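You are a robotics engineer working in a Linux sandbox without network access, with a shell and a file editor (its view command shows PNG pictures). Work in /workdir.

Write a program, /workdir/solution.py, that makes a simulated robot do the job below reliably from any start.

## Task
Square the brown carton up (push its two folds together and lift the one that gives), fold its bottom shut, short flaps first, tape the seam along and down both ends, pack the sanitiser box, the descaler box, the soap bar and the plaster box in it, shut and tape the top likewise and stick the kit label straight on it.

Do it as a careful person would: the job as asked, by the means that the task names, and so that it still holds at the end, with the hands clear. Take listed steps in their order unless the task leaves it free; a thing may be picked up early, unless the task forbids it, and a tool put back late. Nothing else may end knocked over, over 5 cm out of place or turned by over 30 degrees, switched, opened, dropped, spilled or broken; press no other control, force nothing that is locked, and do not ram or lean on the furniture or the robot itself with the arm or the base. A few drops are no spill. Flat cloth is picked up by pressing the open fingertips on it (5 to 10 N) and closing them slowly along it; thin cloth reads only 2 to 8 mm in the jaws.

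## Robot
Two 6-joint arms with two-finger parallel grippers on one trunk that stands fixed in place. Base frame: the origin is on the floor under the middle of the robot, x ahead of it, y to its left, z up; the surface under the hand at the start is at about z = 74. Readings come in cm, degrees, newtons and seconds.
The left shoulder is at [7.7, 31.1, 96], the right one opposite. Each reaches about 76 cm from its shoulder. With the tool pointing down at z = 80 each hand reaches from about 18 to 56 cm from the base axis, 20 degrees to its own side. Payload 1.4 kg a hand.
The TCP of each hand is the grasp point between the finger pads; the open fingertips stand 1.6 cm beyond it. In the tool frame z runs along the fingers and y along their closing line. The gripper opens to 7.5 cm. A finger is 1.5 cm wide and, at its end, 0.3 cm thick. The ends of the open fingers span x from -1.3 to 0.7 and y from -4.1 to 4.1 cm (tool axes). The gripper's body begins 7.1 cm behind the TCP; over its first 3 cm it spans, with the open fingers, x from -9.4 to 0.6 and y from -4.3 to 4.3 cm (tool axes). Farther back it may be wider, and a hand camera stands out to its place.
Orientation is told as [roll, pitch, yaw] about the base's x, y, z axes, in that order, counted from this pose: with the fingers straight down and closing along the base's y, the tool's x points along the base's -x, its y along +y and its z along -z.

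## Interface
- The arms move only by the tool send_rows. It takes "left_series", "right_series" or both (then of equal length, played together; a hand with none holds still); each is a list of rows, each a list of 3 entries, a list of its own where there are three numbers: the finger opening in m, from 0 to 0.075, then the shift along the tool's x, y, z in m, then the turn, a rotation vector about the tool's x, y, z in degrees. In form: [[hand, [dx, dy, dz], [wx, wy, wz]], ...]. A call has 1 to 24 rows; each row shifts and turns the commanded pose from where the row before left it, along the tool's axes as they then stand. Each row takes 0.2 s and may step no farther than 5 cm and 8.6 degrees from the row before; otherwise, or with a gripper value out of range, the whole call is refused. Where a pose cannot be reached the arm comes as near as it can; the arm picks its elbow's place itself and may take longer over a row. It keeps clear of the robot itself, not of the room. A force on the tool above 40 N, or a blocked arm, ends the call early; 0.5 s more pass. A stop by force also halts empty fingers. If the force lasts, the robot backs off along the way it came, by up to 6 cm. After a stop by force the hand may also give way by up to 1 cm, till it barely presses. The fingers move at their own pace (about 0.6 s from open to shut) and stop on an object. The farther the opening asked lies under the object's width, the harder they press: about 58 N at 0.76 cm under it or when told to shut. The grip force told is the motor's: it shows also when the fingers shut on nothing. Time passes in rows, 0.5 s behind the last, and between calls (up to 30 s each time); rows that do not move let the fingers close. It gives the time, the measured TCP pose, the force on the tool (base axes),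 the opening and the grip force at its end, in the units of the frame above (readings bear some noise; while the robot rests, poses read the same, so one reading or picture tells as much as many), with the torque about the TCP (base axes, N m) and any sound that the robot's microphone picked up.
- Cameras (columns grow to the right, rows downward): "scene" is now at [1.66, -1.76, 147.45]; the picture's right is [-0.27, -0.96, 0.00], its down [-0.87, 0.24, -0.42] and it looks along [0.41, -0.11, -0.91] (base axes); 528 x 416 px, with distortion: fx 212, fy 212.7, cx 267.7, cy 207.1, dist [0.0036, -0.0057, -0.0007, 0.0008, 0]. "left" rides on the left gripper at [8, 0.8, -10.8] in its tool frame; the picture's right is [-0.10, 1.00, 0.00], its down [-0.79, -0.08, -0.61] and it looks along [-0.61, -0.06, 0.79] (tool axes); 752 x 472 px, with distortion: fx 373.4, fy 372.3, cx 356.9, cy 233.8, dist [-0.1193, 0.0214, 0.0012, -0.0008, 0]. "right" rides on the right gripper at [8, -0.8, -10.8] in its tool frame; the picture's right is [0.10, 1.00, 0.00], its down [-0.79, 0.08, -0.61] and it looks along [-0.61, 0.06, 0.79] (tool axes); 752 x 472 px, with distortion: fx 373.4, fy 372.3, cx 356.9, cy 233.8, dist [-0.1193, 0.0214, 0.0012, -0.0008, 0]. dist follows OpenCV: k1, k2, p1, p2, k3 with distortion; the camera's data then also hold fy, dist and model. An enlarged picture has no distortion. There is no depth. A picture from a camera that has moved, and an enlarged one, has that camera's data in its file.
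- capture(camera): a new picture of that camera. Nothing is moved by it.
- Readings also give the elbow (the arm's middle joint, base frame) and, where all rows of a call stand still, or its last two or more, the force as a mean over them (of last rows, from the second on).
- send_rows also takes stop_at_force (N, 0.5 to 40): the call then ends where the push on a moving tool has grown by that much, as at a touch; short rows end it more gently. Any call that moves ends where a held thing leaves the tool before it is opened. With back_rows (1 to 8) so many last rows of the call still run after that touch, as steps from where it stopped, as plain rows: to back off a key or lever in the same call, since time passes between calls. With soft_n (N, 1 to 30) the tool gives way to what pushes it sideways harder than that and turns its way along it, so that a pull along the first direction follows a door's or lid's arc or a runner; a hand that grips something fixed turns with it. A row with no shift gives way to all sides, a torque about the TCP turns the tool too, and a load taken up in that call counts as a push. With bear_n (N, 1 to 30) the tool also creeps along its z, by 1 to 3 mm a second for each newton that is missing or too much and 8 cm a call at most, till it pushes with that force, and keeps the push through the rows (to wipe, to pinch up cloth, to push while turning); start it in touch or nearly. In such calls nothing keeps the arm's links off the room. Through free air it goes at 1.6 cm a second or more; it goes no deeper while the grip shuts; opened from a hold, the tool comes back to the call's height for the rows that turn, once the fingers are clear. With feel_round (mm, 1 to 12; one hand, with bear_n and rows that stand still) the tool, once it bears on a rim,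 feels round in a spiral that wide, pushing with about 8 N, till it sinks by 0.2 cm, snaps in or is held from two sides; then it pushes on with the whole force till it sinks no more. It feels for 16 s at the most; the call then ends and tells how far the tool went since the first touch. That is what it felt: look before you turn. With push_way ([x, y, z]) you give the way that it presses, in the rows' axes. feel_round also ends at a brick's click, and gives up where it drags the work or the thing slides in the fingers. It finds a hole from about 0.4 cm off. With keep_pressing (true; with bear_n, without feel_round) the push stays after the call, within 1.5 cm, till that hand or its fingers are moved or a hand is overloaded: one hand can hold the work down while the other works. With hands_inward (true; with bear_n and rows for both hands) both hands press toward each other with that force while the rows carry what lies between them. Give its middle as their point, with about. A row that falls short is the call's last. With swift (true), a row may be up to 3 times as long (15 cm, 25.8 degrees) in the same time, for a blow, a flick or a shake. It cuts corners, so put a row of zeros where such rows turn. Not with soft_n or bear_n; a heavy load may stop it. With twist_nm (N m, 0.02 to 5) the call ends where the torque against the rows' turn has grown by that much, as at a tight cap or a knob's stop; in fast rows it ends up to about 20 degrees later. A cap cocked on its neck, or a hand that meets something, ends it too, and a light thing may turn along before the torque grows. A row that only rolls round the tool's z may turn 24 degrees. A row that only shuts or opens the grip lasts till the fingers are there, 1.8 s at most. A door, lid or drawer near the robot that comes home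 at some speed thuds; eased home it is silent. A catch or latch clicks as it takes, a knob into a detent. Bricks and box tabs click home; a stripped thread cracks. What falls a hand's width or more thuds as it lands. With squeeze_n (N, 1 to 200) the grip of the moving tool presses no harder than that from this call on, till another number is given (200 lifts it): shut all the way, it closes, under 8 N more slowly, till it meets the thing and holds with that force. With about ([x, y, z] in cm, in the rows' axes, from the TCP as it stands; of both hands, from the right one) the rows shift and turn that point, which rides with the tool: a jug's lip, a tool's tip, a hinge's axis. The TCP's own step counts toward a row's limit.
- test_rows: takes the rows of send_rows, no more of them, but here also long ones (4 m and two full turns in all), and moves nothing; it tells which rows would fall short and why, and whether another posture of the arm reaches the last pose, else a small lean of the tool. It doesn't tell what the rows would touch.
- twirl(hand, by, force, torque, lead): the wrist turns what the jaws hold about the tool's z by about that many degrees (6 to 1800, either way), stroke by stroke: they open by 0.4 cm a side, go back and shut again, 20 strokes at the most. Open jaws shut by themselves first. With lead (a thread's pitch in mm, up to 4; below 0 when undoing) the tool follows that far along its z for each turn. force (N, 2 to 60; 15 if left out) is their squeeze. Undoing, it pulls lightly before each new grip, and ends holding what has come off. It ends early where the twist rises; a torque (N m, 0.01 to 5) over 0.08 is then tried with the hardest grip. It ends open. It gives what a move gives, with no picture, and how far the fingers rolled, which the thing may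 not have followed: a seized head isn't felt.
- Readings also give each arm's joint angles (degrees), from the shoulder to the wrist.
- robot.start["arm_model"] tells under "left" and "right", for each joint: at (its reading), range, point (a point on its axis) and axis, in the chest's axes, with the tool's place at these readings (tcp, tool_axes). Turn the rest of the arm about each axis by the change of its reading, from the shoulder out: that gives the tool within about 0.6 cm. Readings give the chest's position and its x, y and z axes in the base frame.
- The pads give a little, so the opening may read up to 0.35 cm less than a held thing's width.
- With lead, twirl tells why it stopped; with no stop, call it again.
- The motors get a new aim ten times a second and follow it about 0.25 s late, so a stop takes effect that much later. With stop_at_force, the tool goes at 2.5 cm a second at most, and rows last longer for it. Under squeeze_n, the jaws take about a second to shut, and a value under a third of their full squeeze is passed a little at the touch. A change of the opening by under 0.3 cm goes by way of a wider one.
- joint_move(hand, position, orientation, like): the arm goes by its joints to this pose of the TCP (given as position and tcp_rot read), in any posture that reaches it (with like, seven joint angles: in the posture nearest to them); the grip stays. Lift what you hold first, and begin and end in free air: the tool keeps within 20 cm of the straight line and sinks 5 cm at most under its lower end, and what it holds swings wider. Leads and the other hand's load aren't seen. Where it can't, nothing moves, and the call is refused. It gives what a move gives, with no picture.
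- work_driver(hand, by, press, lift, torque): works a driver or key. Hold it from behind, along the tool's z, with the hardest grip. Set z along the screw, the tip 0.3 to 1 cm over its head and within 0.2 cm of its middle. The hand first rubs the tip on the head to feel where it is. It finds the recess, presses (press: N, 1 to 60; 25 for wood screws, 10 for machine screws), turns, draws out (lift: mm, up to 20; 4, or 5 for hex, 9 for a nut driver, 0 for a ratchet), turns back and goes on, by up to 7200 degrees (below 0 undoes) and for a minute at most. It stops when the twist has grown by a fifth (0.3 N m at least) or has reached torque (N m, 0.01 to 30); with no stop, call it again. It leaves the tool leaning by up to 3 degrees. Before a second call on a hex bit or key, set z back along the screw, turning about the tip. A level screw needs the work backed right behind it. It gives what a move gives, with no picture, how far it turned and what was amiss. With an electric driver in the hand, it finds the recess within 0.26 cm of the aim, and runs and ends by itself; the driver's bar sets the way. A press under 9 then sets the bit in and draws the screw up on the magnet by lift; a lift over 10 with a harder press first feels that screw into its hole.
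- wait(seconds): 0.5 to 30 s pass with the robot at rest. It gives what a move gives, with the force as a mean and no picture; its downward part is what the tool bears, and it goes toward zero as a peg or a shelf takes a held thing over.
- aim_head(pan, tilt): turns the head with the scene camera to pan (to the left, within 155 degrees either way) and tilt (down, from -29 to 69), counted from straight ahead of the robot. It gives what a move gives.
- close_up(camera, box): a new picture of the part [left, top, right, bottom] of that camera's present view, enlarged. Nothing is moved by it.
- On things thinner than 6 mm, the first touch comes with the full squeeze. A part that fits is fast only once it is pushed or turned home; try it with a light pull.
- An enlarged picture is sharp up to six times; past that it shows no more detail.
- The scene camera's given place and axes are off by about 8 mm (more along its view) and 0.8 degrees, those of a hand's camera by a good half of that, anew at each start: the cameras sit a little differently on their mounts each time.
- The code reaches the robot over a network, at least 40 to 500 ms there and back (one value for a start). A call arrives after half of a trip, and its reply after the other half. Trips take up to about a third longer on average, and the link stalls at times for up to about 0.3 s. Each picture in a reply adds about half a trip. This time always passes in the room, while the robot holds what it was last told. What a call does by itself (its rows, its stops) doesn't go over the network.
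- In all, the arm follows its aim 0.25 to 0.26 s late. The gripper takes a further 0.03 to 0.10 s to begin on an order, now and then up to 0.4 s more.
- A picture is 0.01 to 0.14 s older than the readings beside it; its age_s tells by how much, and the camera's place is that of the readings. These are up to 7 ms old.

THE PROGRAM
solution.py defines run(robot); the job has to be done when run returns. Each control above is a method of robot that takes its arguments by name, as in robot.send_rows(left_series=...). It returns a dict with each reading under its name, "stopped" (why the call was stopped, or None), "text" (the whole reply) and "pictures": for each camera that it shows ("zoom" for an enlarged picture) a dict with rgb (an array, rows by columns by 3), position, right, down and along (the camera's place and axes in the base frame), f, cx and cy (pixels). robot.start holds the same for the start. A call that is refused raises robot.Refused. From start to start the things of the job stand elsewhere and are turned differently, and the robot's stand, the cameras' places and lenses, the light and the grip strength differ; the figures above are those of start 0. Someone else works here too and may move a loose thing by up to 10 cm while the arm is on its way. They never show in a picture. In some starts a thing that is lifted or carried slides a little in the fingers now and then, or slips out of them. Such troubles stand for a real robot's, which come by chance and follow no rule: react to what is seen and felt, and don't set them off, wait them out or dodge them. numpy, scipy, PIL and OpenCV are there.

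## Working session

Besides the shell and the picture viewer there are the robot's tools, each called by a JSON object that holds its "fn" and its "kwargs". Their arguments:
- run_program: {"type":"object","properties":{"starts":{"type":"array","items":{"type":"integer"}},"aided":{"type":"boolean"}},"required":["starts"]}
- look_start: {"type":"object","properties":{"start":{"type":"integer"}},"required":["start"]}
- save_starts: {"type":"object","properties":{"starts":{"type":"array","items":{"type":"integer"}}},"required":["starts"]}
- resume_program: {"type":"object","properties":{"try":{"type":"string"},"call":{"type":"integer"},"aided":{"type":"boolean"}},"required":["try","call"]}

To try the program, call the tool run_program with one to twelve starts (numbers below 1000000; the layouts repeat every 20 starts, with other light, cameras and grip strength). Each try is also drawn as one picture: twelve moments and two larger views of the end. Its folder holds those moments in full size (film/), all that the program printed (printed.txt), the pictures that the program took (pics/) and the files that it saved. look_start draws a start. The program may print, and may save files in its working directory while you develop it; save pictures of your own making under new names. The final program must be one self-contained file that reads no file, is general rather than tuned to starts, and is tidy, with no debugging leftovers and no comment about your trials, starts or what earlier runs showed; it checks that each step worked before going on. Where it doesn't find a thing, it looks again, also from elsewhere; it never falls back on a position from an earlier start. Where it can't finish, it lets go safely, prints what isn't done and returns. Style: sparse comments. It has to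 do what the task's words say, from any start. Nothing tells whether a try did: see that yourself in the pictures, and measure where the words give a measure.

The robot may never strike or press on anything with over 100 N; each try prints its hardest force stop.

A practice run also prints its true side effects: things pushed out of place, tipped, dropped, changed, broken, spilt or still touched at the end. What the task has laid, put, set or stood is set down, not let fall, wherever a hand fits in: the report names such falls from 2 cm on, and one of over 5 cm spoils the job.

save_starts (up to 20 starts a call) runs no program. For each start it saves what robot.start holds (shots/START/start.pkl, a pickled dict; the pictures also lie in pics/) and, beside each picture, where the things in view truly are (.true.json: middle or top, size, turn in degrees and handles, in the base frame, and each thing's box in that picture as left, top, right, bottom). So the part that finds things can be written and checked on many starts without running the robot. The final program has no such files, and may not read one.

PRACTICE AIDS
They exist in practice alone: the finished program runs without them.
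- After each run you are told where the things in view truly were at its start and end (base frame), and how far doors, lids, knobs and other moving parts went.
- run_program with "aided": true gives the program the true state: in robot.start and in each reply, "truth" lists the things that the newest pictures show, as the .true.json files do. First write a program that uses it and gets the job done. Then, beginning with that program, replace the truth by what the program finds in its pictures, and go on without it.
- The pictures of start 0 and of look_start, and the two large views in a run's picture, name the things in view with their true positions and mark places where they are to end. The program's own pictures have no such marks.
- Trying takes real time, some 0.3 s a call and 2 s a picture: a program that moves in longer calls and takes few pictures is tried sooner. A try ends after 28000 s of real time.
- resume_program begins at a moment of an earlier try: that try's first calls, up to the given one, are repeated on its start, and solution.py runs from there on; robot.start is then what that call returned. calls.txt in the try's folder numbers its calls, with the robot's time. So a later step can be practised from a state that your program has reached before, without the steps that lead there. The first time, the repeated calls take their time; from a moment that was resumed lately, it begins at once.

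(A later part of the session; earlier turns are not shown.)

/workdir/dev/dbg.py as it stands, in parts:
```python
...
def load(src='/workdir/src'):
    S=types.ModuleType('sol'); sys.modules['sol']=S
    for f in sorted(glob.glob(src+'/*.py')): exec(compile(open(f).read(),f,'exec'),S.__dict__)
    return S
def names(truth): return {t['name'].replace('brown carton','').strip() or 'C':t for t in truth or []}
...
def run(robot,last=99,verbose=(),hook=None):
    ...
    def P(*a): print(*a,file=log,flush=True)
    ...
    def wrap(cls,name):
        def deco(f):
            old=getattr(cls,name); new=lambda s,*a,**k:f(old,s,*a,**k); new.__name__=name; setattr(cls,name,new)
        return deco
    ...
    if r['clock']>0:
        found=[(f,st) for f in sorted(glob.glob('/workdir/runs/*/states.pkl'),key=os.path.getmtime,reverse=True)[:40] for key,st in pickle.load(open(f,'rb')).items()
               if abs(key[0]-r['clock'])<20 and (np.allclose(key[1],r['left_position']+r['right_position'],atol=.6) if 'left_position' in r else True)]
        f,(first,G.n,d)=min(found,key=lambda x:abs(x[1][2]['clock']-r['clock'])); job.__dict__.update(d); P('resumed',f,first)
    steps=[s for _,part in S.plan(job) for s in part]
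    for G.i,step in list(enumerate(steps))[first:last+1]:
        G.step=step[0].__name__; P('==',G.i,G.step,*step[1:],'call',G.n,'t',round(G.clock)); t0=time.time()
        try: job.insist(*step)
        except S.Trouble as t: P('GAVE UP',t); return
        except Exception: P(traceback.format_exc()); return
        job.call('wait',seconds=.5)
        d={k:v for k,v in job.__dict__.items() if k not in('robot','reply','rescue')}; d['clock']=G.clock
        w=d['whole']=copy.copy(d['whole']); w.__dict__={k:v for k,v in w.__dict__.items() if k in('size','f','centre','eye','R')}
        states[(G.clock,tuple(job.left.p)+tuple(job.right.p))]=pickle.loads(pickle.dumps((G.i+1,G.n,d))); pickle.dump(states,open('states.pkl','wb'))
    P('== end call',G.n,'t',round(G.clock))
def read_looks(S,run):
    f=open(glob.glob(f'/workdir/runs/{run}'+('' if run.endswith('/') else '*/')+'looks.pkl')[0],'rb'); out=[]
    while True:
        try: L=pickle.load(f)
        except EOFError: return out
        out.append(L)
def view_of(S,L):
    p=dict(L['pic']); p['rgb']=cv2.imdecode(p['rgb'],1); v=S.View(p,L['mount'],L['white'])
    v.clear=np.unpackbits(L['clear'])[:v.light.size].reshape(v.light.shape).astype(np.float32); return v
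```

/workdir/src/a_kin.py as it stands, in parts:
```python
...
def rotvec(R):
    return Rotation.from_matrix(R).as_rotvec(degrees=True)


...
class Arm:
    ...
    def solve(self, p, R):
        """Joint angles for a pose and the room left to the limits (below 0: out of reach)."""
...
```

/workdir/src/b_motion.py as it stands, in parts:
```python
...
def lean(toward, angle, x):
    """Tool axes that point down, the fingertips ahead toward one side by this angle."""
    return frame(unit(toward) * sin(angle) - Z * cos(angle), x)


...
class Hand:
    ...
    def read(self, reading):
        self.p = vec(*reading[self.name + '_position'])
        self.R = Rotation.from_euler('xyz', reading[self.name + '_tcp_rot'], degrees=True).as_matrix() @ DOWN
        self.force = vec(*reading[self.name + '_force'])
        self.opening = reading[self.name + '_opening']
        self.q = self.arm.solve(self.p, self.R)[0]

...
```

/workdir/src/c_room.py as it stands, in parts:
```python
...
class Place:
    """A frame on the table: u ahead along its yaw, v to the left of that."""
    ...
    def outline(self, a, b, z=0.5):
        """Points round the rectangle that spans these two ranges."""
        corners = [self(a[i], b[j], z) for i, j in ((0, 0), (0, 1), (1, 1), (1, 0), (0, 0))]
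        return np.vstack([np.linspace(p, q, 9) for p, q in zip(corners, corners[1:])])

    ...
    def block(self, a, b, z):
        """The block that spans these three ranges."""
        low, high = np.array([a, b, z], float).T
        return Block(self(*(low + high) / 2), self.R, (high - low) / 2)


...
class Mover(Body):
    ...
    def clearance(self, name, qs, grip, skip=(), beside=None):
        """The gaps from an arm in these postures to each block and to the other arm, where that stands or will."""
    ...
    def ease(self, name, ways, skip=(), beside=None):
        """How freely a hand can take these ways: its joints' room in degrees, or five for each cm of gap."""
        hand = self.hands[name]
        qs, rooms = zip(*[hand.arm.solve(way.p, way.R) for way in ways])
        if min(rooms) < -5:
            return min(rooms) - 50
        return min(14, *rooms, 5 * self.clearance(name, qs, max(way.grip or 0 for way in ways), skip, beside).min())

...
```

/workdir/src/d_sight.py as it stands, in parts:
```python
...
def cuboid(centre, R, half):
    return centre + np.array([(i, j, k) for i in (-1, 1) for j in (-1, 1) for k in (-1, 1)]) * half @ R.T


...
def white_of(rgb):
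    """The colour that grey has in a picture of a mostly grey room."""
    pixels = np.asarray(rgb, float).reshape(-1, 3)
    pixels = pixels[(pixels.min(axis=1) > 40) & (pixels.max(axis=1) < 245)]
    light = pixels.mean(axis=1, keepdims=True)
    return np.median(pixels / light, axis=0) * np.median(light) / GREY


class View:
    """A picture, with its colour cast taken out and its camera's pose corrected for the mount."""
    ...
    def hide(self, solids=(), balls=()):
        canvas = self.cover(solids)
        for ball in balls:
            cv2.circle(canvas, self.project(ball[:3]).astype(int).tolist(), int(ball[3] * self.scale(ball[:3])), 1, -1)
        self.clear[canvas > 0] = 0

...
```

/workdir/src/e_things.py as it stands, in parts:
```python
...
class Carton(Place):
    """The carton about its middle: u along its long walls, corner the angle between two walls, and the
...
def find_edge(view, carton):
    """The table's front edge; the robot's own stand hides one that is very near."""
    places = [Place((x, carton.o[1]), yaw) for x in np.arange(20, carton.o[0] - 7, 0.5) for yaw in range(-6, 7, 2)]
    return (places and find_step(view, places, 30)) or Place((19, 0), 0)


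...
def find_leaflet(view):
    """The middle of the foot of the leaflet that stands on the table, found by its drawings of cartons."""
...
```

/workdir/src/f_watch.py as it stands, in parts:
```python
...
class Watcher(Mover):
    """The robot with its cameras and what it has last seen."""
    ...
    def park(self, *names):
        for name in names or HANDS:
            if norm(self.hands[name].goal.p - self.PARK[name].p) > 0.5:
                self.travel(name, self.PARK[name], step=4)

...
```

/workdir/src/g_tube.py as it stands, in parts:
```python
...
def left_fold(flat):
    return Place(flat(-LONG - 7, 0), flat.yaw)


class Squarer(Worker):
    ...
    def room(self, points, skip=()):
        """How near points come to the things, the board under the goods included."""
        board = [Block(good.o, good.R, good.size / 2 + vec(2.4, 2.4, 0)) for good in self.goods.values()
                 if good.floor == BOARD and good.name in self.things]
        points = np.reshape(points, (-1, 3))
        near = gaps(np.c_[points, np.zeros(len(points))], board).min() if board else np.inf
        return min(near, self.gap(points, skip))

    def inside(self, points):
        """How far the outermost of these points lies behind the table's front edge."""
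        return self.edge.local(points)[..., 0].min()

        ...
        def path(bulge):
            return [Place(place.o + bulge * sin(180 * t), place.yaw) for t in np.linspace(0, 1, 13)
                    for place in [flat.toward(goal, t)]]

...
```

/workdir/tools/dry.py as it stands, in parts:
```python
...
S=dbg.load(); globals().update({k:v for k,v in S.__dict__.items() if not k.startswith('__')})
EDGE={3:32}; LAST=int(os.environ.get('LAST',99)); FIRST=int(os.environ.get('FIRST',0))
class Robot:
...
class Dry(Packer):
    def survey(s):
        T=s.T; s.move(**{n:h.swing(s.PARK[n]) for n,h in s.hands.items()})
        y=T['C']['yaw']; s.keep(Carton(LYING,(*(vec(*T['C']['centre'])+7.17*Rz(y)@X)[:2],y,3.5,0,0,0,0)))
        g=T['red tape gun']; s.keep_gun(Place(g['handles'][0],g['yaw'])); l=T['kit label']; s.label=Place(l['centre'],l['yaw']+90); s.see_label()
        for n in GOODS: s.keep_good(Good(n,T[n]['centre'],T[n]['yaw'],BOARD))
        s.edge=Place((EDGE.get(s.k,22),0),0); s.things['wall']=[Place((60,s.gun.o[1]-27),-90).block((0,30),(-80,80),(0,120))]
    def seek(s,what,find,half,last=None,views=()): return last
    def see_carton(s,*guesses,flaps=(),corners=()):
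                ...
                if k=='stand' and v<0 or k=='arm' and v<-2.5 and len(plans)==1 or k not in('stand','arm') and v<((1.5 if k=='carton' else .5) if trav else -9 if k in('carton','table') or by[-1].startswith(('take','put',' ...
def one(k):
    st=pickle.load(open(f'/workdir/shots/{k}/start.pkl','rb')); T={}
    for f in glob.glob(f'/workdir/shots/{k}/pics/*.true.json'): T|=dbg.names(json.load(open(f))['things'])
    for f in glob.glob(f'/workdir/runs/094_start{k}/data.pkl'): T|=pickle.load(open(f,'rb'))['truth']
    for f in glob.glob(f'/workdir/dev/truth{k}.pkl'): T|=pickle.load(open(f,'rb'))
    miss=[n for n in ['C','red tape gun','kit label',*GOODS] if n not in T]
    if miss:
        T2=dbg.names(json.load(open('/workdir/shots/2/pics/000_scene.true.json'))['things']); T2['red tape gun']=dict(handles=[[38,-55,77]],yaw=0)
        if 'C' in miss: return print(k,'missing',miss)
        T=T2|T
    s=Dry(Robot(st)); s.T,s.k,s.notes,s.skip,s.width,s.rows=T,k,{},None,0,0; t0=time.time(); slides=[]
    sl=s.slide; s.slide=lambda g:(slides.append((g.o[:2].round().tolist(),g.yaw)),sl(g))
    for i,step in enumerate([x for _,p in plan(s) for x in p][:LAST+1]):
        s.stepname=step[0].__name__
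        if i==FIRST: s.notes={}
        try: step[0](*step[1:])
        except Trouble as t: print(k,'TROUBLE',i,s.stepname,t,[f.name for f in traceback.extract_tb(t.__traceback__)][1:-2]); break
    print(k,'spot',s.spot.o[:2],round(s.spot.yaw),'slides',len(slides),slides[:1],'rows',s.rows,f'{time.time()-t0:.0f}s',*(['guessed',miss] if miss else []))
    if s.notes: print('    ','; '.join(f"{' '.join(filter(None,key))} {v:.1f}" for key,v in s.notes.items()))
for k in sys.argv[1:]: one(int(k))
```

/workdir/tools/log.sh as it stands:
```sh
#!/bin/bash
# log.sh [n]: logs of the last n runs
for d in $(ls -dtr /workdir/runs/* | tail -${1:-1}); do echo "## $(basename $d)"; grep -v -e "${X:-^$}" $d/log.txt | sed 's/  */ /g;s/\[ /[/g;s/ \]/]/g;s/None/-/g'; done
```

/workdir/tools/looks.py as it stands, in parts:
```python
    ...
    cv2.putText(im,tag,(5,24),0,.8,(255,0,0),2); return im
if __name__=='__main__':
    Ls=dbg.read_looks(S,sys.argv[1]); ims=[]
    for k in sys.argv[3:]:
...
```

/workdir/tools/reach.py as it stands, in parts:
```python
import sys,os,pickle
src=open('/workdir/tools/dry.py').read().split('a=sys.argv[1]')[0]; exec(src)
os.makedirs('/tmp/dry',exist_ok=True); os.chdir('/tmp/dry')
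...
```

```bash
cd /workdir; cat dev/off.py | head -20; cat > tools/layouts.py <<'E'
# builds dev/layouts.pkl: truth + leaflet + edge of each layout
import sys,glob,pickle,json; sys.path.insert(0,'/workdir/tools'); from looks import *
M=pickle.load(open('/tmp/mounts.pkl','rb')); OUT={}
for k in range(20):
    T={}
    for f in glob.glob(f'/workdir/shots/{k}/pics/*.true.json'): T|=dbg.names(json.load(open(f))['things'])
    if k in M or k==2:
        A=dbg.read_looks(S,f'099_start{k}/' if k!=2 else '095_start2/'); n=len([L for L in A if L['by']=='calibrate']); v=dbg.view_of(S,dict(A[n],mount=M.get(k,A[n]['mount'])))
        for L in A[:n+8]: T|=L['T']
    else:
        D=pickle.load(open(f'/workdir/runs/094_start{k}/data.pkl','rb')); T|=D['truth']; v=View(D['table'],white=white_of(D['scene']['rgb'])); v.hide([Watcher.PLATE])
    y=T['C']['yaw']; c=Carton(LYING,(*(vec(*T['C']['centre'])+7.17*Rz(y)@X)[:2],y,3.5,0,0,0,0)); e=find_edge(v,c); g=T['red tape gun']; g=Place(g['handles'][0],g['yaw'])
    v.hide([cuboid(c.middle,c.R,vec(20,15,1)),cuboid(g(9,2,3),g.R,vec(18,9,4))]+[cuboid(vec(*T[n]['centre']),np.eye(3),vec(6,6,2)) for n in GOODS]); p=find_leaflet(v)
    OUT[k]=dict(T=T,edge=(e.o,e.yaw),leaflet=p and (p.o,p.yaw))
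    print(k,'edge',e.o[0],e.yaw,'leaf',p and (p.o[:2].round(),p.yaw),'gun',g.o[:2].round(),g.yaw,'label',T['kit label']['centre'][:2],'goods',np.mean([T[n]['centre'][:2] for n in GOODS],0).round())
pickle.dump(OUT,open('/workdir/dev/layouts.pkl','wb'))
E
python tools/layouts.py
```

```text
# offline helpers: exec(open('dev/off.py').read())
import sys,os,glob,pickle,json,time
for f in sorted(glob.glob('/workdir/src/*.py')): exec(compile(open(f).read(),f,'exec'))
np.set_printoptions(precision=2,suppress=True,linewidth=170)
def datas():
    for f in sorted(glob.glob('/workdir/runs/094_*/data.pkl')): yield f.split('start')[1].split('/')[0],pickle.load(open(f,'rb'))
def show(ims,cols,w=None,name='a'):
    ims=[i if i.ndim==3 else np.dstack([i]*3) for i in ims]; ims=[i if i.dtype==np.uint8 else (np.clip(i,0,1)*255).astype(np.uint8) for i in ims]
    w=w or 1400//cols; ims=[cv2.resize(i,(w,w*i.shape[0]//i.shape[1]),interpolation=cv2.INTER_AREA) for i in ims]; h=max(i.shape[0] for i in ims)
    S=np.zeros((h*((len(ims)+cols-1)//cols),w*cols,3),np.uint8)
    for n,i in enumerate(ims): S[n//cols*h:n//cols*h+i.shape[0],n%cols*w:n%cols*w+w]=i
    cv2.imwrite(f'/workdir/view/{name}.png',S[...,::-1])
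0 edge 27.0 0.0 leaf (array([ 71., -29.]), -8.0) gun [ 38. -56.] -20.0 label [56.8, 11.8] goods [40. 12.]
1 edge 19.0 0.0 leaf (array([ 57., -37.]), -2.0) gun [ 25. -62.] 8.0 label [43.7, -1.6] goods [27. -4.]
2 edge 27.0 0.0 leaf (array([ 68., -14.]), -2.0) gun [ 38. -47.] 8.0 label [57.5, 16.2] goods [42. 21.]
3 edge 33.5 0.0 leaf (array([ 77., -23.]), 0.0) gun [ 45. -54.] 0.0 label [63.2, 10.0] goods [47. 13.]
4 edge 32.0 0.0 leaf (array([ 76., -21.]), -12.0) gun [ 42. -56.] -19.0 label [60.7, 14.7] goods [44. 10.]
5 edge 21.5 0.0 leaf (array([ 58., -22.]), -12.0) gun [ 27. -64.] 5.0 label [50.1, 8.5] goods [32. 18.]
6 edge 22.0 0.0 leaf (array([ 63., -19.]), -2.0) gun [ 37. -53.] -4.0 label [54.9, 15.2] goods [33. 18.]
7 edge 19.0 0.0 leaf (array([ 61., -28.]), -2.0) gun [ 30. -59.] 0.0 label [48.2, 5.0] goods [31.  6.]
8 edge 22.0 0.0 leaf (array([ 64., -18.]), -4.0) gun [ 35. -48.] -17.0 label [51.8, 15.1] goods [35. 21.]
9 edge 32.0 0.0 leaf (array([ 74., -22.]), 22.0) gun [ 45. -59.] 1.0 label [61.4, 13.7] goods [45.  9.]
10 edge 22.0 0.0 leaf (array([ 68., -20.]), -10.0) gun [ 37. -48.] 1.0 label [53.1, 12.1] goods [38. 26.]
11 edge 19.0 0.0 leaf (array([ 58., -16.]), 4.0) gun [ 28. -44.] 3.0 label [49.7, 19.1] goods [32. 35.]
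12 edge 26.0 2.0 leaf (array([ 68., -29.]), 0.0) gun [ 40. -64.] 3.0 label [58.9, 4.6] goods [45.  2.]
13 edge 22.5 0.0 leaf (array([ 65., -26.]), 2.0) gun [ 37. -58.] -6.0 label [57.6, 8.3] goods [38.  7.]
14 edge 19.0 0.0 leaf (array([ 60., -27.]), 8.0) gun [ 28. -56.] -1.0 label [49.9, 9.4] goods [29. 18.]
15 edge 21.5 0.0 leaf (array([ 63., -14.]), -2.0) gun [ 37. -48.] 5.0 label [56.6, 21.0] goods [34. 24.]
16 edge 24.0 -6.0 leaf (array([ 60., -36.]), -4.0) gun [ 32. -63.] 23.0 label [48.3, 1.5] goods [32. 10.]
17 edge 21.5 0.0 leaf (array([ 64., -31.]), -4.0) gun [ 36. -69.] 9.0 label [56.4, -0.6] goods [39. 14.]
18 edge 19.0 0.0 leaf (array([ 60., -30.]), -6.0) gun [ 29. -52.] -9.0 label [48.4, 12.0] goods [31. 25.]
19 edge 19.0 0.0 leaf (array([ 61., -12.]), 6.0) gun [ 32. -49.] 11.0 label [47.7, 10.9] goods [31. 24.]
```

```bash
cd /workdir && python - <<'E'
s=open('tools/dry.py').read()
a=s.index("        s.edge=Place((EDGE"); b=s.index("    def seek")
s=s[:a]+'''        L=LAY[s.k]; s.edge=Place(*L['edge']); s.things['wall']=[Place((60,s.gun.o[1]-27),-90).block((0,30),(-80,80),(0,120))]
        lf=Place(*L['leaflet']); ax=lf.R@Ry(22); s.things['leaflet']=[Block(lf.o+ax@vec(5,0,15),ax,vec(5,22.5,16))]
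'''+s[b:]
s=s.replace("EDGE={3:32};","LAY=pickle.load(open('/workdir/dev/layouts.pkl','rb'));")
a=s.index("def one(k)"); b=s.index("    sl=s.slide")
s=s[:a]+'''def make(k):
    s=Dry(Robot(pickle.load(open(f'/workdir/shots/{k}/start.pkl','rb')))); s.T,s.k,s.notes,s.skip,s.width,s.rows,s.stepname=LAY[k]['T'],k,{},None,0,0,''; return s
def one(k):
    s=make(k); t0=time.time(); slides=[]; miss=0
'''+s[b:]
s=s.replace("for k in sys.argv[1:]: one(int(k))","if __name__=='__main__':\n    for k in sys.argv[1:]: one(int(k))")
open('tools/dry.py','w').write(s)
E
cat > /tmp/s1.py <<'E'
import sys; sys.path.insert(0,'/workdir/tools'); from dry import *
def parts(s,flat):
    at,skip=left_fold(flat),('table','carton','arm')
    swing=[at(-.72*r,b,.7*r) for r in (3,6,9,11.5,14) for b in np.linspace(-12.2,12.2,7)]
    free=min(5*s.inside(at(22,-14.5)),5*s.inside(at(35.5,-4))-3,5*s.room(flat.outline((-17.3,17.3),(-12.2,12.2)),skip)+2,5*s.gap(swing,skip)-2)
    if free<-3: return [free]
    def W(az,l): w=Rz(az)@at.v; return lean(w,l,Rz(90)@w)
    wedge=max((s.ease(LEFT,[tip(at(17,-10.2,.3),W(*o)),tip(at(16.5,-13.5,2.2),W(*o))],skip),o) for o in((-20,50),(-24,50),(-24,55),(-10,50),(-20,44)))
    if wedge[0]<-3: return [free,wedge[0]]
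    tw=at(17,0)-s.left.arm.base; tw[2]=0
    hold=max((s.ease(LEFT,[tip(at(17,b,1),lean(tw,l,Rz(r)@tw))],skip),(b,l,r)) for b in(1,-2) for l,r in((30,180),(40,180),(52,90),(52,-90)))
    right=[tip(at(22,-13.7,0),lean(at.v,0,-at.u)),tip(at(22,-12,0),lean(at.v,38,-at.u)),tip(at(35.5,-4,0),lean(-at.u,20,-at.v)),tip(at(8,-4,8),lean(-at.u,20,-at.v))]
    return [free,wedge[0],hold[0],*[s.ease(RIGHT,[w],skip) for w in right],wedge[1],hold[1]]
for k in map(int,sys.argv[1:]):
    s=make(k); s.survey(); out=[]
    for yaw in range(-130,-60,10):
        r=[(min(p[:7])-(0 if len(p)>3 else 5),x,y,p) for x in range(32,56,2) for y in range(-38,-8,2) for p in [parts(s,Place((x,y),yaw))]]
        b=max(r,key=lambda t:t[0]); out.append((b[0],yaw,b[1],b[2],b[3]))
    b=max(out); print(k,[round(o[0]) for o in out],b[1:4],[round(v) for v in b[4][:7]],b[4][7:])
E
(python /tmp/s1.py 0 1 2 3 4 5 6 7 8 9 > /tmp/o1 & python /tmp/s1.py 10 11 12 13 14 15 16 17 18 19 > /tmp/o2; wait; cat /tmp/o1 /tmp/o2)
```

```text
0 [-8, -1, 3, 8, 5, 0, -8] (-100, 54, -24) [9, 14, 9, 14, 14, 8, 13] [(-20, 50), (-2, 52, -90)]
1 [-9, -8, -8, -8, -8, -8, -8] (-70, 38, -12) [-3] []
2 [-8, -6, -2, -1, 1, 0, 3] (-70, 48, -12) [4, 8, 14, 14, 14, 3, 14] [(-20, 44), (1, 52, 90)]
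3 [-8, -2, 1, 2, 1, 4, -11] (-80, 50, -20) [4, 4, 14, 14, 14, 4, 14] [(-24, 50), (1, 52, 90)]
4 [-9, -1, 7, 6, 5, 0, -3] (-110, 50, -28) [14, 14, 7, 12, 9, 12, 14] [(-20, 44), (-2, 52, -90)]
5 [-8, -9, -9, -8, -9, -9, -8] (-100, 36, -38) [-3] []
6 [-11, -9, -1, 2, 3, -1, 0] (-90, 50, -20) [3, 13, 14, 14, 14, 3, 14] [(-20, 44), (1, 52, 90)]
7 [-8, -9, -8, -8, -2, -8, -8] (-90, 48, -26) [1, -2, 14, 14, 8, 2, 14] [(-24, 50), (-2, 52, 90)]
8 [-8, -6, -1, 2, 3, 1, -8] (-90, 50, -18) [3, 14, 14, 14, 14, 3, 14] [(-20, 44), (1, 52, 90)]
9 [-8, -1, 3, 4, 5, 0, -3] (-90, 50, -24) [5, 6, 14, 14, 14, 8, 14] [(-24, 50), (-2, 52, 90)]
10 [-9, -7, -1, -1, -1, -8, 0] (-70, 46, -14) [4, 0, 14, 14, 14, 6, 14] [(-20, 44), (1, 52, 90)]
11 [-8, -9, -8, -8, -8, -8, -8] (-130, 34, -16) [-3] []
12 [-9, -1, 0, 1, -8, -3, -8] (-100, 48, -30) [1, 1, 4, 14, 3, 2, 14] [(-24, 50), (-2, 52, -90)]
13 [-8, -6, 0, 2, 1, -8, -8] (-100, 48, -26) [4, 6, 14, 14, 3, 2, 14] [(-20, 44), (-2, 52, 90)]
14 [-8, -9, -9, -9, -9, -9, -8] (-130, 36, -34) [-3] []
15 [-10, -8, -2, -2, 2, 1, 0] (-90, 48, -14) [2, 4, 14, 14, 8, 2, 14] [(-20, 44), (1, 52, 90)]
16 [-10, -8, -8, -9, -2, -8, -9] (-90, 48, -10) [-2, 4, 6, 7, 4, 14, 7] [(-20, 44), (-2, 52, 90)]
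17 [-8, -6, -2, 1, -1, 0, 0] (-100, 48, -30) [1, 1, 4, 14, 3, 14, 14] [(-24, 50), (-2, 52, -90)]
18 [-9, -8, -8, 1, 0, -8, -8] (-100, 48, -22) [2, 6, 14, 14, 4, 1, 14] [(-20, 44), (1, 52, 90)]
19 [-9, -8, -9, -8, -8, -3, -9] (-80, 50, -22) [-2, 0, 14, 5, 3, -3, 14] [(-24, 55), (1, 52, 90)]
```

```bash
cd /workdir && cat > /tmp/s2.py <<'E'
import sys; sys.path.insert(0,'/workdir/tools'); from dry import *
s=make(5); s.survey(); s.things={'stand':s.things['stand'][:1]}
for yaw in(-100,-85):
  for l in (36,42,50):
    print('yaw',yaw,'lean',l,' (rows x=38..48; cols y=-14..-34; room/gap)')
    for x in (38,41,44,47):
        row=[]
        for y in range(-14,-35,-4):
            at=left_fold(Place((x,y),yaw)); w=Rz(-22)@at.v; way=tip(at(16.5,-10.4,.3),lean(w,l,Rz(90)@w)); q,room=s.left.arm.solve(way.p,way.R)
            row.append(f"{room:3.0f}/{s.clearance(LEFT,[q],0,('arm',)).min():4.1f}")
        print('  ',x,' '.join(row))
print(q)
for k in (1,5,11,14,16,19):
    s=make(k); s.survey(); print(k,'free(y rows -10..-38) best x,yaw')
    out=[]
    for y in range(-10,-39,-4):
        r=[]
        for x in range(30,50):
            for yaw in range(-110,-65,5):
                flat=Place((x,y),yaw); at=left_fold(flat); skip=('table','carton','arm')
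                swing=[at(-.72*r,b,.7*r) for r in (3,6,9,11.5,14) for b in np.linspace(-12.2,12.2,7)]
                if min(s.room(flat.outline((-17.3,17.3),(-12.2,12.2)),skip),s.gap(swing,skip)-.5)>0: r.append((x,yaw))
        out.append((y,max(r,default=None)))
    print('   ',out)
E
python /tmp/s2.py
```

```text
yaw -100 lean 36  (rows x=38..48; cols y=-14..-34; room/gap)
   38  62/-4.0  46/-4.0  31/-4.0  15/-4.0  -1/-4.0 -17/-4.6
   41  59/-1.0  44/-1.0  28/-1.0  13/-1.0  -3/-1.0 -19/-1.9
   44  56/ 2.0  40/ 2.0  25/ 2.0  10/ 2.0  -6/ 1.8 -21/ 0.7
   47  51/ 4.7  36/ 4.8  21/ 4.9   6/ 5.0  -9/ 2.0 -24/ 2.0
yaw -100 lean 42  (rows x=38..48; cols y=-14..-34; room/gap)
   38  60/-5.2  52/-5.2  37/-5.2  21/-5.2   5/-5.2 -11/-5.6
   41  60/-2.2  50/-2.2  35/-2.2  19/-2.2   3/-2.2 -13/-2.8
   44  57/ 0.6  47/ 0.7  32/ 0.8  16/ 0.8   1/ 0.8 -15/-0.0
   47  54/ 2.6  43/ 2.8  28/ 2.9  13/ 3.0  -2/ 1.0 -18/ 1.0
yaw -100 lean 50  (rows x=38..48; cols y=-14..-34; room/gap)
   38  54/-6.7  54/-6.7  43/-6.7  28/-6.7  12/-6.7  -4/-6.8
   41  57/-3.7  56/-3.7  42/-3.7  26/-3.7  10/-3.7  -6/-3.9
   44  55/-2.3  55/-2.1  39/-1.9  24/-1.8   8/-1.7  -8/-1.8
   47  52/-0.0  51/ 0.2  36/ 0.4  21/ 0.5   5/ 0.7 -10/-0.7
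yaw -85 lean 36  (rows x=38..48; cols y=-14..-34; room/gap)
   38  36/-4.4  21/-4.4   5/-4.4 -11/-4.8 -27/-5.1 -43/-5.1
   41  34/-1.4  19/-1.4   3/-1.4 -13/-2.0 -29/-2.8 -45/-3.5
   44  32/ 1.6  16/ 1.6   0/ 1.6 -15/ 0.8 -31/-0.2 -47/-1.0
   47  28/ 4.6  13/ 4.6  -3/ 2.1 -18/ 2.2 -34/ 2.2 -49/ 1.3
yaw -85 lean 42  (rows x=38..48; cols y=-14..-34; room/gap)
   38  41/-5.8  25/-5.8   9/-5.8  -7/-6.0 -23/-6.2 -39/-6.1
   41  39/-2.8  23/-2.8   7/-2.8  -8/-3.1 -24/-3.8 -40/-4.5
   44  37/ 0.2  21/ 0.2   5/ 0.2 -10/-0.3 -26/-1.2 -42/-2.0
   47  33/ 2.9  18/ 3.1   3/ 3.2 -13/ 1.3 -28/ 1.4 -44/ 0.5
yaw -85 lean 50  (rows x=38..48; cols y=-14..-34; room/gap)
   38  45/-7.4  30/-7.4  13/-7.4  -3/-7.4 -19/-7.9 -35/-7.6
   41  45/-4.4  29/-4.4  13/-4.4  -3/-4.5 -19/-5.1 -35/-5.7
   44  43/-1.8  27/-1.7  11/-1.6  -5/-1.6 -21/-2.4 -36/-3.1
   47  40/ 0.2  24/ 0.4   9/ 0.5  -7/-0.4 -22/-0.3 -38/-0.6
[ 76.   93.6  13.8  41.1 131.  -43.1]
1 free(y rows -10..-38) best x,yaw
    [(-10, None), (-14, None), (-18, None), (-22, None), (-26, None), (-30, None), (-34, (44, -90)), (-38, None)]
5 free(y rows -10..-38) best x,yaw
    [(-10, None), (-14, (39, -70)), (-18, (39, -75)), (-22, (44, -100)), (-26, (44, -100)), (-30, (43, -100)), (-34, (42, -100)), (-38, (38, -85))]
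11 free(y rows -10..-38) best x,yaw
    [(-10, (40, -70)), (-14, (45, -85)), (-18, (39, -85)), (-22, None), (-26, None), (-30, (43, -95)), (-34, (45, -75)), (-38, (46, -75))]
14 free(y rows -10..-38) best x,yaw
    [(-10, None), (-14, (41, -70)), (-18, (42, -70)), (-22, (46, -80)), (-26, (46, -80)), (-30, (46, -85)), (-34, None), (-38, None)]
16 free(y rows -10..-38) best x,yaw
    [(-10, None), (-14, None), (-18, None), (-22, (40, -70)), (-26, (40, -70)), (-30, (48, -95)), (-34, (30, -110)), (-38, None)]
19 free(y rows -10..-38) best x,yaw
    [(-10, (36, -75)), (-14, (39, -70)), (-18, (40, -70)), (-22, (35, -80)), (-26, None), (-30, None), (-34, (48, -80)), (-38, (48, -75))]
```

```bash
cd /workdir && awk '/^def flip/,/^def [a-eg-z]/' dev/flow.py | head -50; X='roll' tools/log.sh 11 | sed -n '/098_start2/,/099/p' | sed -n '/== 9/,$p' | head -30
```

```text
def flip(b,f=7.5,z0=11):
    park(b,LEFT,RIGHT); at=see_box(b); e,m=at.u,at.v; S={LEFT:1,RIGHT:-1}
    def W(n,d,z,q6,F=0,gap=0):
        p=at(0,S[n]*(7.35+gap),z); return tip(p,rolled(b.hands[n],p,d,q6),-F*S[n]*m,0)
    Q=np.linspace(-98,98,5)
    D={n:easiest(b,n,[-S[n]*m+j*e-k*Z for k,j in ((.55,0),(.5,.25),(.4,.4),(.3,.5))],lambda d:[W(n,d,z,q*.8) for z,q in [(z0,Q[0]),(6.4,Q[-1])]+[(17,q) for q in Q]]) for n in HANDS}
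    P(D)
    def go(z,q,F=f,gap=0,**o):
        b.move(**{n:W(n,D[n],z,q,F,gap) for n in HANDS},**o)
        c,Q=dbg.pose(b.truth(False)); up=at.R.T@Q[:,1]
        P('   ',z,q,*[(at.R.T@(fingertip(b.hands[n])-at.o)).round(1) for n in HANDS],'c',(at.R.T@(c-at.o)).round(1),'turn',round(np.degrees(np.arctan2(-up[0],-up[2]))),round(np.degrees(np.arcsin(up[1]))),b.heard or '', *([b.hands[n].R[:,0].round(1) for n in HANDS] if os.getcwd()=='/tmp/dry' else []))
    b.move(**{n:b.hands[n].swing(W(n,D[n],21,Q[0],gap=5)) for n in HANDS}); go(z0,Q[0],0,3,step=2); b.settle(*HANDS)
    go(z0,Q[0],0,0,step=1); go(z0,Q[0],step=.7,hold=2); go(17,Q[0],step=1)
    for q in Q[1:]: go(17,q,step=2)
    at0=at
    for t in (.33,.67,1):
        at=Place(at0.o+t*(vec(*SPOT[:2],TABLE)-at0.o),at0.yaw+t*(SPOT[2]-at0.yaw)); m=at.v; go(15,q,step=1)
    go(12,q,step=1); go(8,q,step=1); go(6,q,step=1)
    go(6,q,0,0,step=1); go(6,q,0,4,step=1.5); go(21,q,0,6); see_box(b)
def splay(b,rim=9.9):
== 9 tape call 206 t 452
 tape gun#20 [38.6 -47.2] 7 err [-0.3 -0.2] 1
 tape gun#22 [31.9 -56.6] 20 err [-0.2 -0.3] 0
 see#23 inv [43 -17 -23 88 83 48 89 50] m=0.97 err [0. 0.1 -0.1] 0.1 88.6 [88, 49, 89, 51]
 252 heard: rip
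 253 heard: rip
 254 heard: rip
 255 heard: rip
 259 heard: rip, rip, rip
 260 heard: rip, rip
 261 heard: rip
 267 heard: rip, snap
 see#27 inv [43 -18 -22 89 90 90 90 90] m=0.97 err [-0. 0.1 -0.1] 0.4 88.6 [90, 90, 90, 90]
== 10 turn_over call 283 t 626
 see#28 inv [43 -18 -22 90 90 90 90 90] m=0.97 err [-0. 0.1 -0.1] 0.5 88.6 [90, 90, 90, 90]
 see#29 inv [43 -18 -22 90 90 90 90 90] m=0.97 err [-0. 0.1 -0.1] 0.5 88.6 [90, 90, 90, 90]
 see#31 inv [43 -18 -27 90 90 90 90 90] m=0.95 err [1.5 -0.3 3.6] 88.6 [0, -, 90, -]
!! turn over, try 1: the carton has not turned over
 see#32 inv [43 -18 -27 90 90 90 90 90] m=0.95 err [1.6 -0.3 3.6] 88.6 [0, -, 90, -]
 see#33 inv [43 -18 -27 90 90 90 90 90] m=0.95 err [1.6 -0.3 3.6] 88.6 [0, -, 90, -]
 see#35 upr [46 -19 -27 89 0 0 0 0] m=0.94 err [-2. 0.1 4.3] -89.6 - [90, 90, -, 90]
== 11 splay call 336 t 755
 see#36 upr [46 -19 -27 89 27 0 2 0] m=0.91 err [-2.1 0.1 4.3] -89.7 - [90, 90, -, 90]
 refit#38 upr [45 -18 -28 89 27 0 0 0] m=0.91 err [0.1 -0. 4.3] -88.6 88.6 [90, 1, -, 90]
!! splay, try 1: the left hand cannot reach [42. -15. 92.]
 see#39 upr [45 -18 -28 90 27 0 3 0] m=0.91 err [-2.1 0. 4.3] -88.6 - [90, 90, -, 90]
 refit#41 upr [44 -17 -29 90 27 0 0 0] m=0.91 err [0. 0.1 4.3] -87.6 88.6 [90, 1, -, 90]
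!! splay, try 2: the left hand cannot reach [41. -14. 92.]
 see#42 upr [44 -17 -29 89 27 0 2 0] m=0.91 err [-2. 0.2 4.3] -87.6 - [90, 90, -, 90]
 refit#44 upr [42 -16 -30 89 27 0 0 0] m=0.91 err [0.1 0. 4.3] -86.3 88.6 [90, 1, -, 90]
```

```bash
cd /workdir && python - <<'E'
s=open('dev/dbg.py').read()
s=s.replace("    P('== end call',G.n,'t',round(G.clock))","    P('== end call',G.n,'t',round(G.clock))\n    if hasattr(G,'after'): G.after(job)")
s=s.replace("except S.Trouble as t: P('GAVE UP',t); return","except S.Trouble as t: P('GAVE UP',t); break")
open('dev/dbg.py','w').write(s)
E
cat > dev/probe.py <<'E'
import numpy as np, hook as H
def hook(S,G,P,wrap):
    H.hook(S,G,P,wrap)
    @wrap(S.Worker,'insist')
    def _(old,s,*a,**k): return old(s,*a,tries=1)
    def after(job):
        vec,lean,Rz,X,Y,Z,tip=S.vec,S.lean,S.Rz,S.X,S.Y,S.Z,S.tip
        job.park()
        def probe(name,y,R,z=74.3):
            h=job.hands[name]; p0,R0=h.command; way=tip(vec(42,y,z),R)
            rows=[[0.,(R0.T@(way.p-p0)/100).tolist(),S.rotvec(R0.T@R).tolist()]]+[[0.,(R.T@vec(-.01,0,0)).tolist(),[0,0,0]]]*22
            t=job.robot.test_rows(**{name+'_series':rows})['text']
            gap=[(x,round(job.clearance(name,[h.arm.solve(way.p-(42-x)*X,R)[0]],0,[k for k in job.things if k!='stand']+['arm']).min(),1)) for x in (34,30,26)]
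            P(name,y,gap,t.replace('\n',' | ')[:420])
        for az,l in((-32,42),(-20,42),(-20,36),(-45,42)):
            w=Rz(az)@X; P('wedge',az,l); probe('left',-20,lean(w,l,Rz(90)@w))
        for az,l in((0,38),(0,28),(0,0),(-30,38),(25,38)):
            w=Rz(az)@X; P('crack',az,l); probe('right',-28,lean(w,l,Rz(90)@w))
    G.after=after
E
cat > solution.py <<'E'
import sys
sys.path.insert(0,'/workdir/dev')
import dbg
def run(robot): dbg.run(robot,10,['turn_over'],__import__('probe').hook)
E
```

```text
(no output)
```

{"fn": "resume_program", "kwargs": {"try": "098", "call": 283, "aided": true}}

```text
refused: try: one of 097_start2, 098_start2, 099_start7, 099_start8, 099_start13, 099_start10, 099_start0, 099_start18, 099_start4, 099_start6, 099_start16, 099_start17
```

{"fn": "resume_program", "kwargs": {"try": "098_start2", "call": 283, "aided": true}}

```text
start 2: the program ran to its end; ended at 692 s after 37 calls; force stops 0; side effects: none; picture: runs/100_start2/film.png
truly, at the start (base frame, cm): brown carton middle [46.9, -7.4, 74.2], turned -81.0 degrees; sanitiser box middle [36.3, 16.4, 76.6], turned 75.0 degrees; brown carton inside top [42.5, -8.2, 81.3], turned -81.0 degrees; descaler box middle [38.9, 28.1, 76.3], turned 80.0 degrees; soap bar middle [44.5, 14.5, 76.1], turned 75.0 degrees; plaster box middle [47.1, 26.3, 76.2], turned 80.0 degrees; kit label middle [57.5, 16.2, 81.5], turned -77.0 degrees; brown carton left bottom flap middle [38.2, -5.8, 74.8], turned to 0.0 degrees (shut 90.0, open 0.0); brown carton front bottom flap middle [38.4, -8.9, 74.2], turned to 0.0 degrees (shut 90.0, open 0.0); brown carton left wall middle [46.4, -4.5, 74.8], turned to 2.0 degrees (shut 90.0, open 0.0); brown carton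 back bottom flap middle [40.7, -22.7, 75.1], turned to 0.0 degrees (shut 90.0, open 0.0); brown carton back wall middle [49.2, -21.2, 75.1], turned to 178.0 degrees (shut 90.0, open 0.0); brown carton left top flap middle [54.5, -3.1, 74.8], turned to 0.0 degrees (shut 90.0, open 0.0); stores board middle [41.7, 21.3, 74.4], turned 77.0 degrees; brown carton front top flap middle [55.4, -6.0, 74.2], turned to 0.0 degrees (shut 90.0, open 0.0); brown carton back top flap middle [57.7, -19.8, 75.1], turned to 0.0 degrees (shut 90.0, open 0.0)
truly, at the end (base frame, cm): brown carton middle [38.5, -23.5, 79.2], turned 153.0 degrees; sanitiser box middle [36.3, 16.4, 76.6], turned 75.0 degrees; brown carton inside top [41.8, -17.1, 74.8], turned 153.0 degrees; descaler box middle [38.9, 28.1, 76.3], turned 80.0 degrees; soap bar middle [44.5, 14.5, 76.1], turned 75.0 degrees; plaster box middle [47.1, 26.3, 76.2], turned 80.0 degrees; kit label middle [57.5, 16.2, 81.5], turned -77.0 degrees; red tape gun middle [39.9, -51.4, 76.9], turned 26.0 degrees; brown carton front top flap middle [38.6, -23.1, 87.9], turned to 5.9 degrees (shut 90.0, open 0.0); brown carton right top flap middle [32.9, -12.5, 87.5], turned to 0.2 degrees (shut 90.0, open 0.0); brown carton left top flap middle [51.0, -21.9, 87.5], turned to 0.0 degrees (shut 90.0, open 0.0); stores board middle [41.7, 21.3, 74.4], turned 77.0 degrees; brown carton front bottom flap middle [40.1, -20.3, 74.2], turned to 90.2 degrees (shut 90.0, open 0.0); brown carton right wall middle [32.9, -12.5, 79.2], turned to 91.2 degrees (shut 90.0, open 0.0); brown carton left wall middle [51.0, -21.9, 79.2], turned to 91.2 degrees (shut 90.0, open 0.0); brown carton back top flap middle [45.4, -10.8, 87.9], turned to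 -0.3 degrees (shut 90.0, open 0.0)
truly, parts that move: brown carton left bottom flap turns from 90 (shut) to 0 (open) degrees: 0 at the start, 0 to 137.8 on the way, 89.9 at the end; brown carton front bottom flap turns from 90 (shut) to 0 (open) degrees: 0 at the start, -0.6 to 90.4 on the way, 90.2 at the end; brown carton left wall turns from 90 (shut) to 0 (open) degrees: 2 at the start, 2 to 92.6 on the way, 91.2 at the end; brown carton back bottom flap turns from 90 (shut) to 0 (open) degrees: 0 at the start, -30.6 to 90.3 on the way, 90.1 at the end; brown carton back wall turns from 90 (shut) to 0 (open) degrees: 178 at the start, 87.4 to 178 on the way, 88.8 at the end; brown carton left top flap turns from 90 (shut) to 0 (open) degrees: 0 at the start, 0 to 0 on the way, 0 at the end; brown carton front top flap turns from 90 (shut) to 0 (open) degrees: 0 at the start, 0 to 6.2 on the way, 5.9 at the end; brown carton back top flap turns from 90 (shut) to 0 (open) degrees: 0 at the start, -2.2 to 4.7 on the way, -0.3 at the end
turn over, try 1: the carton has not turned over
```

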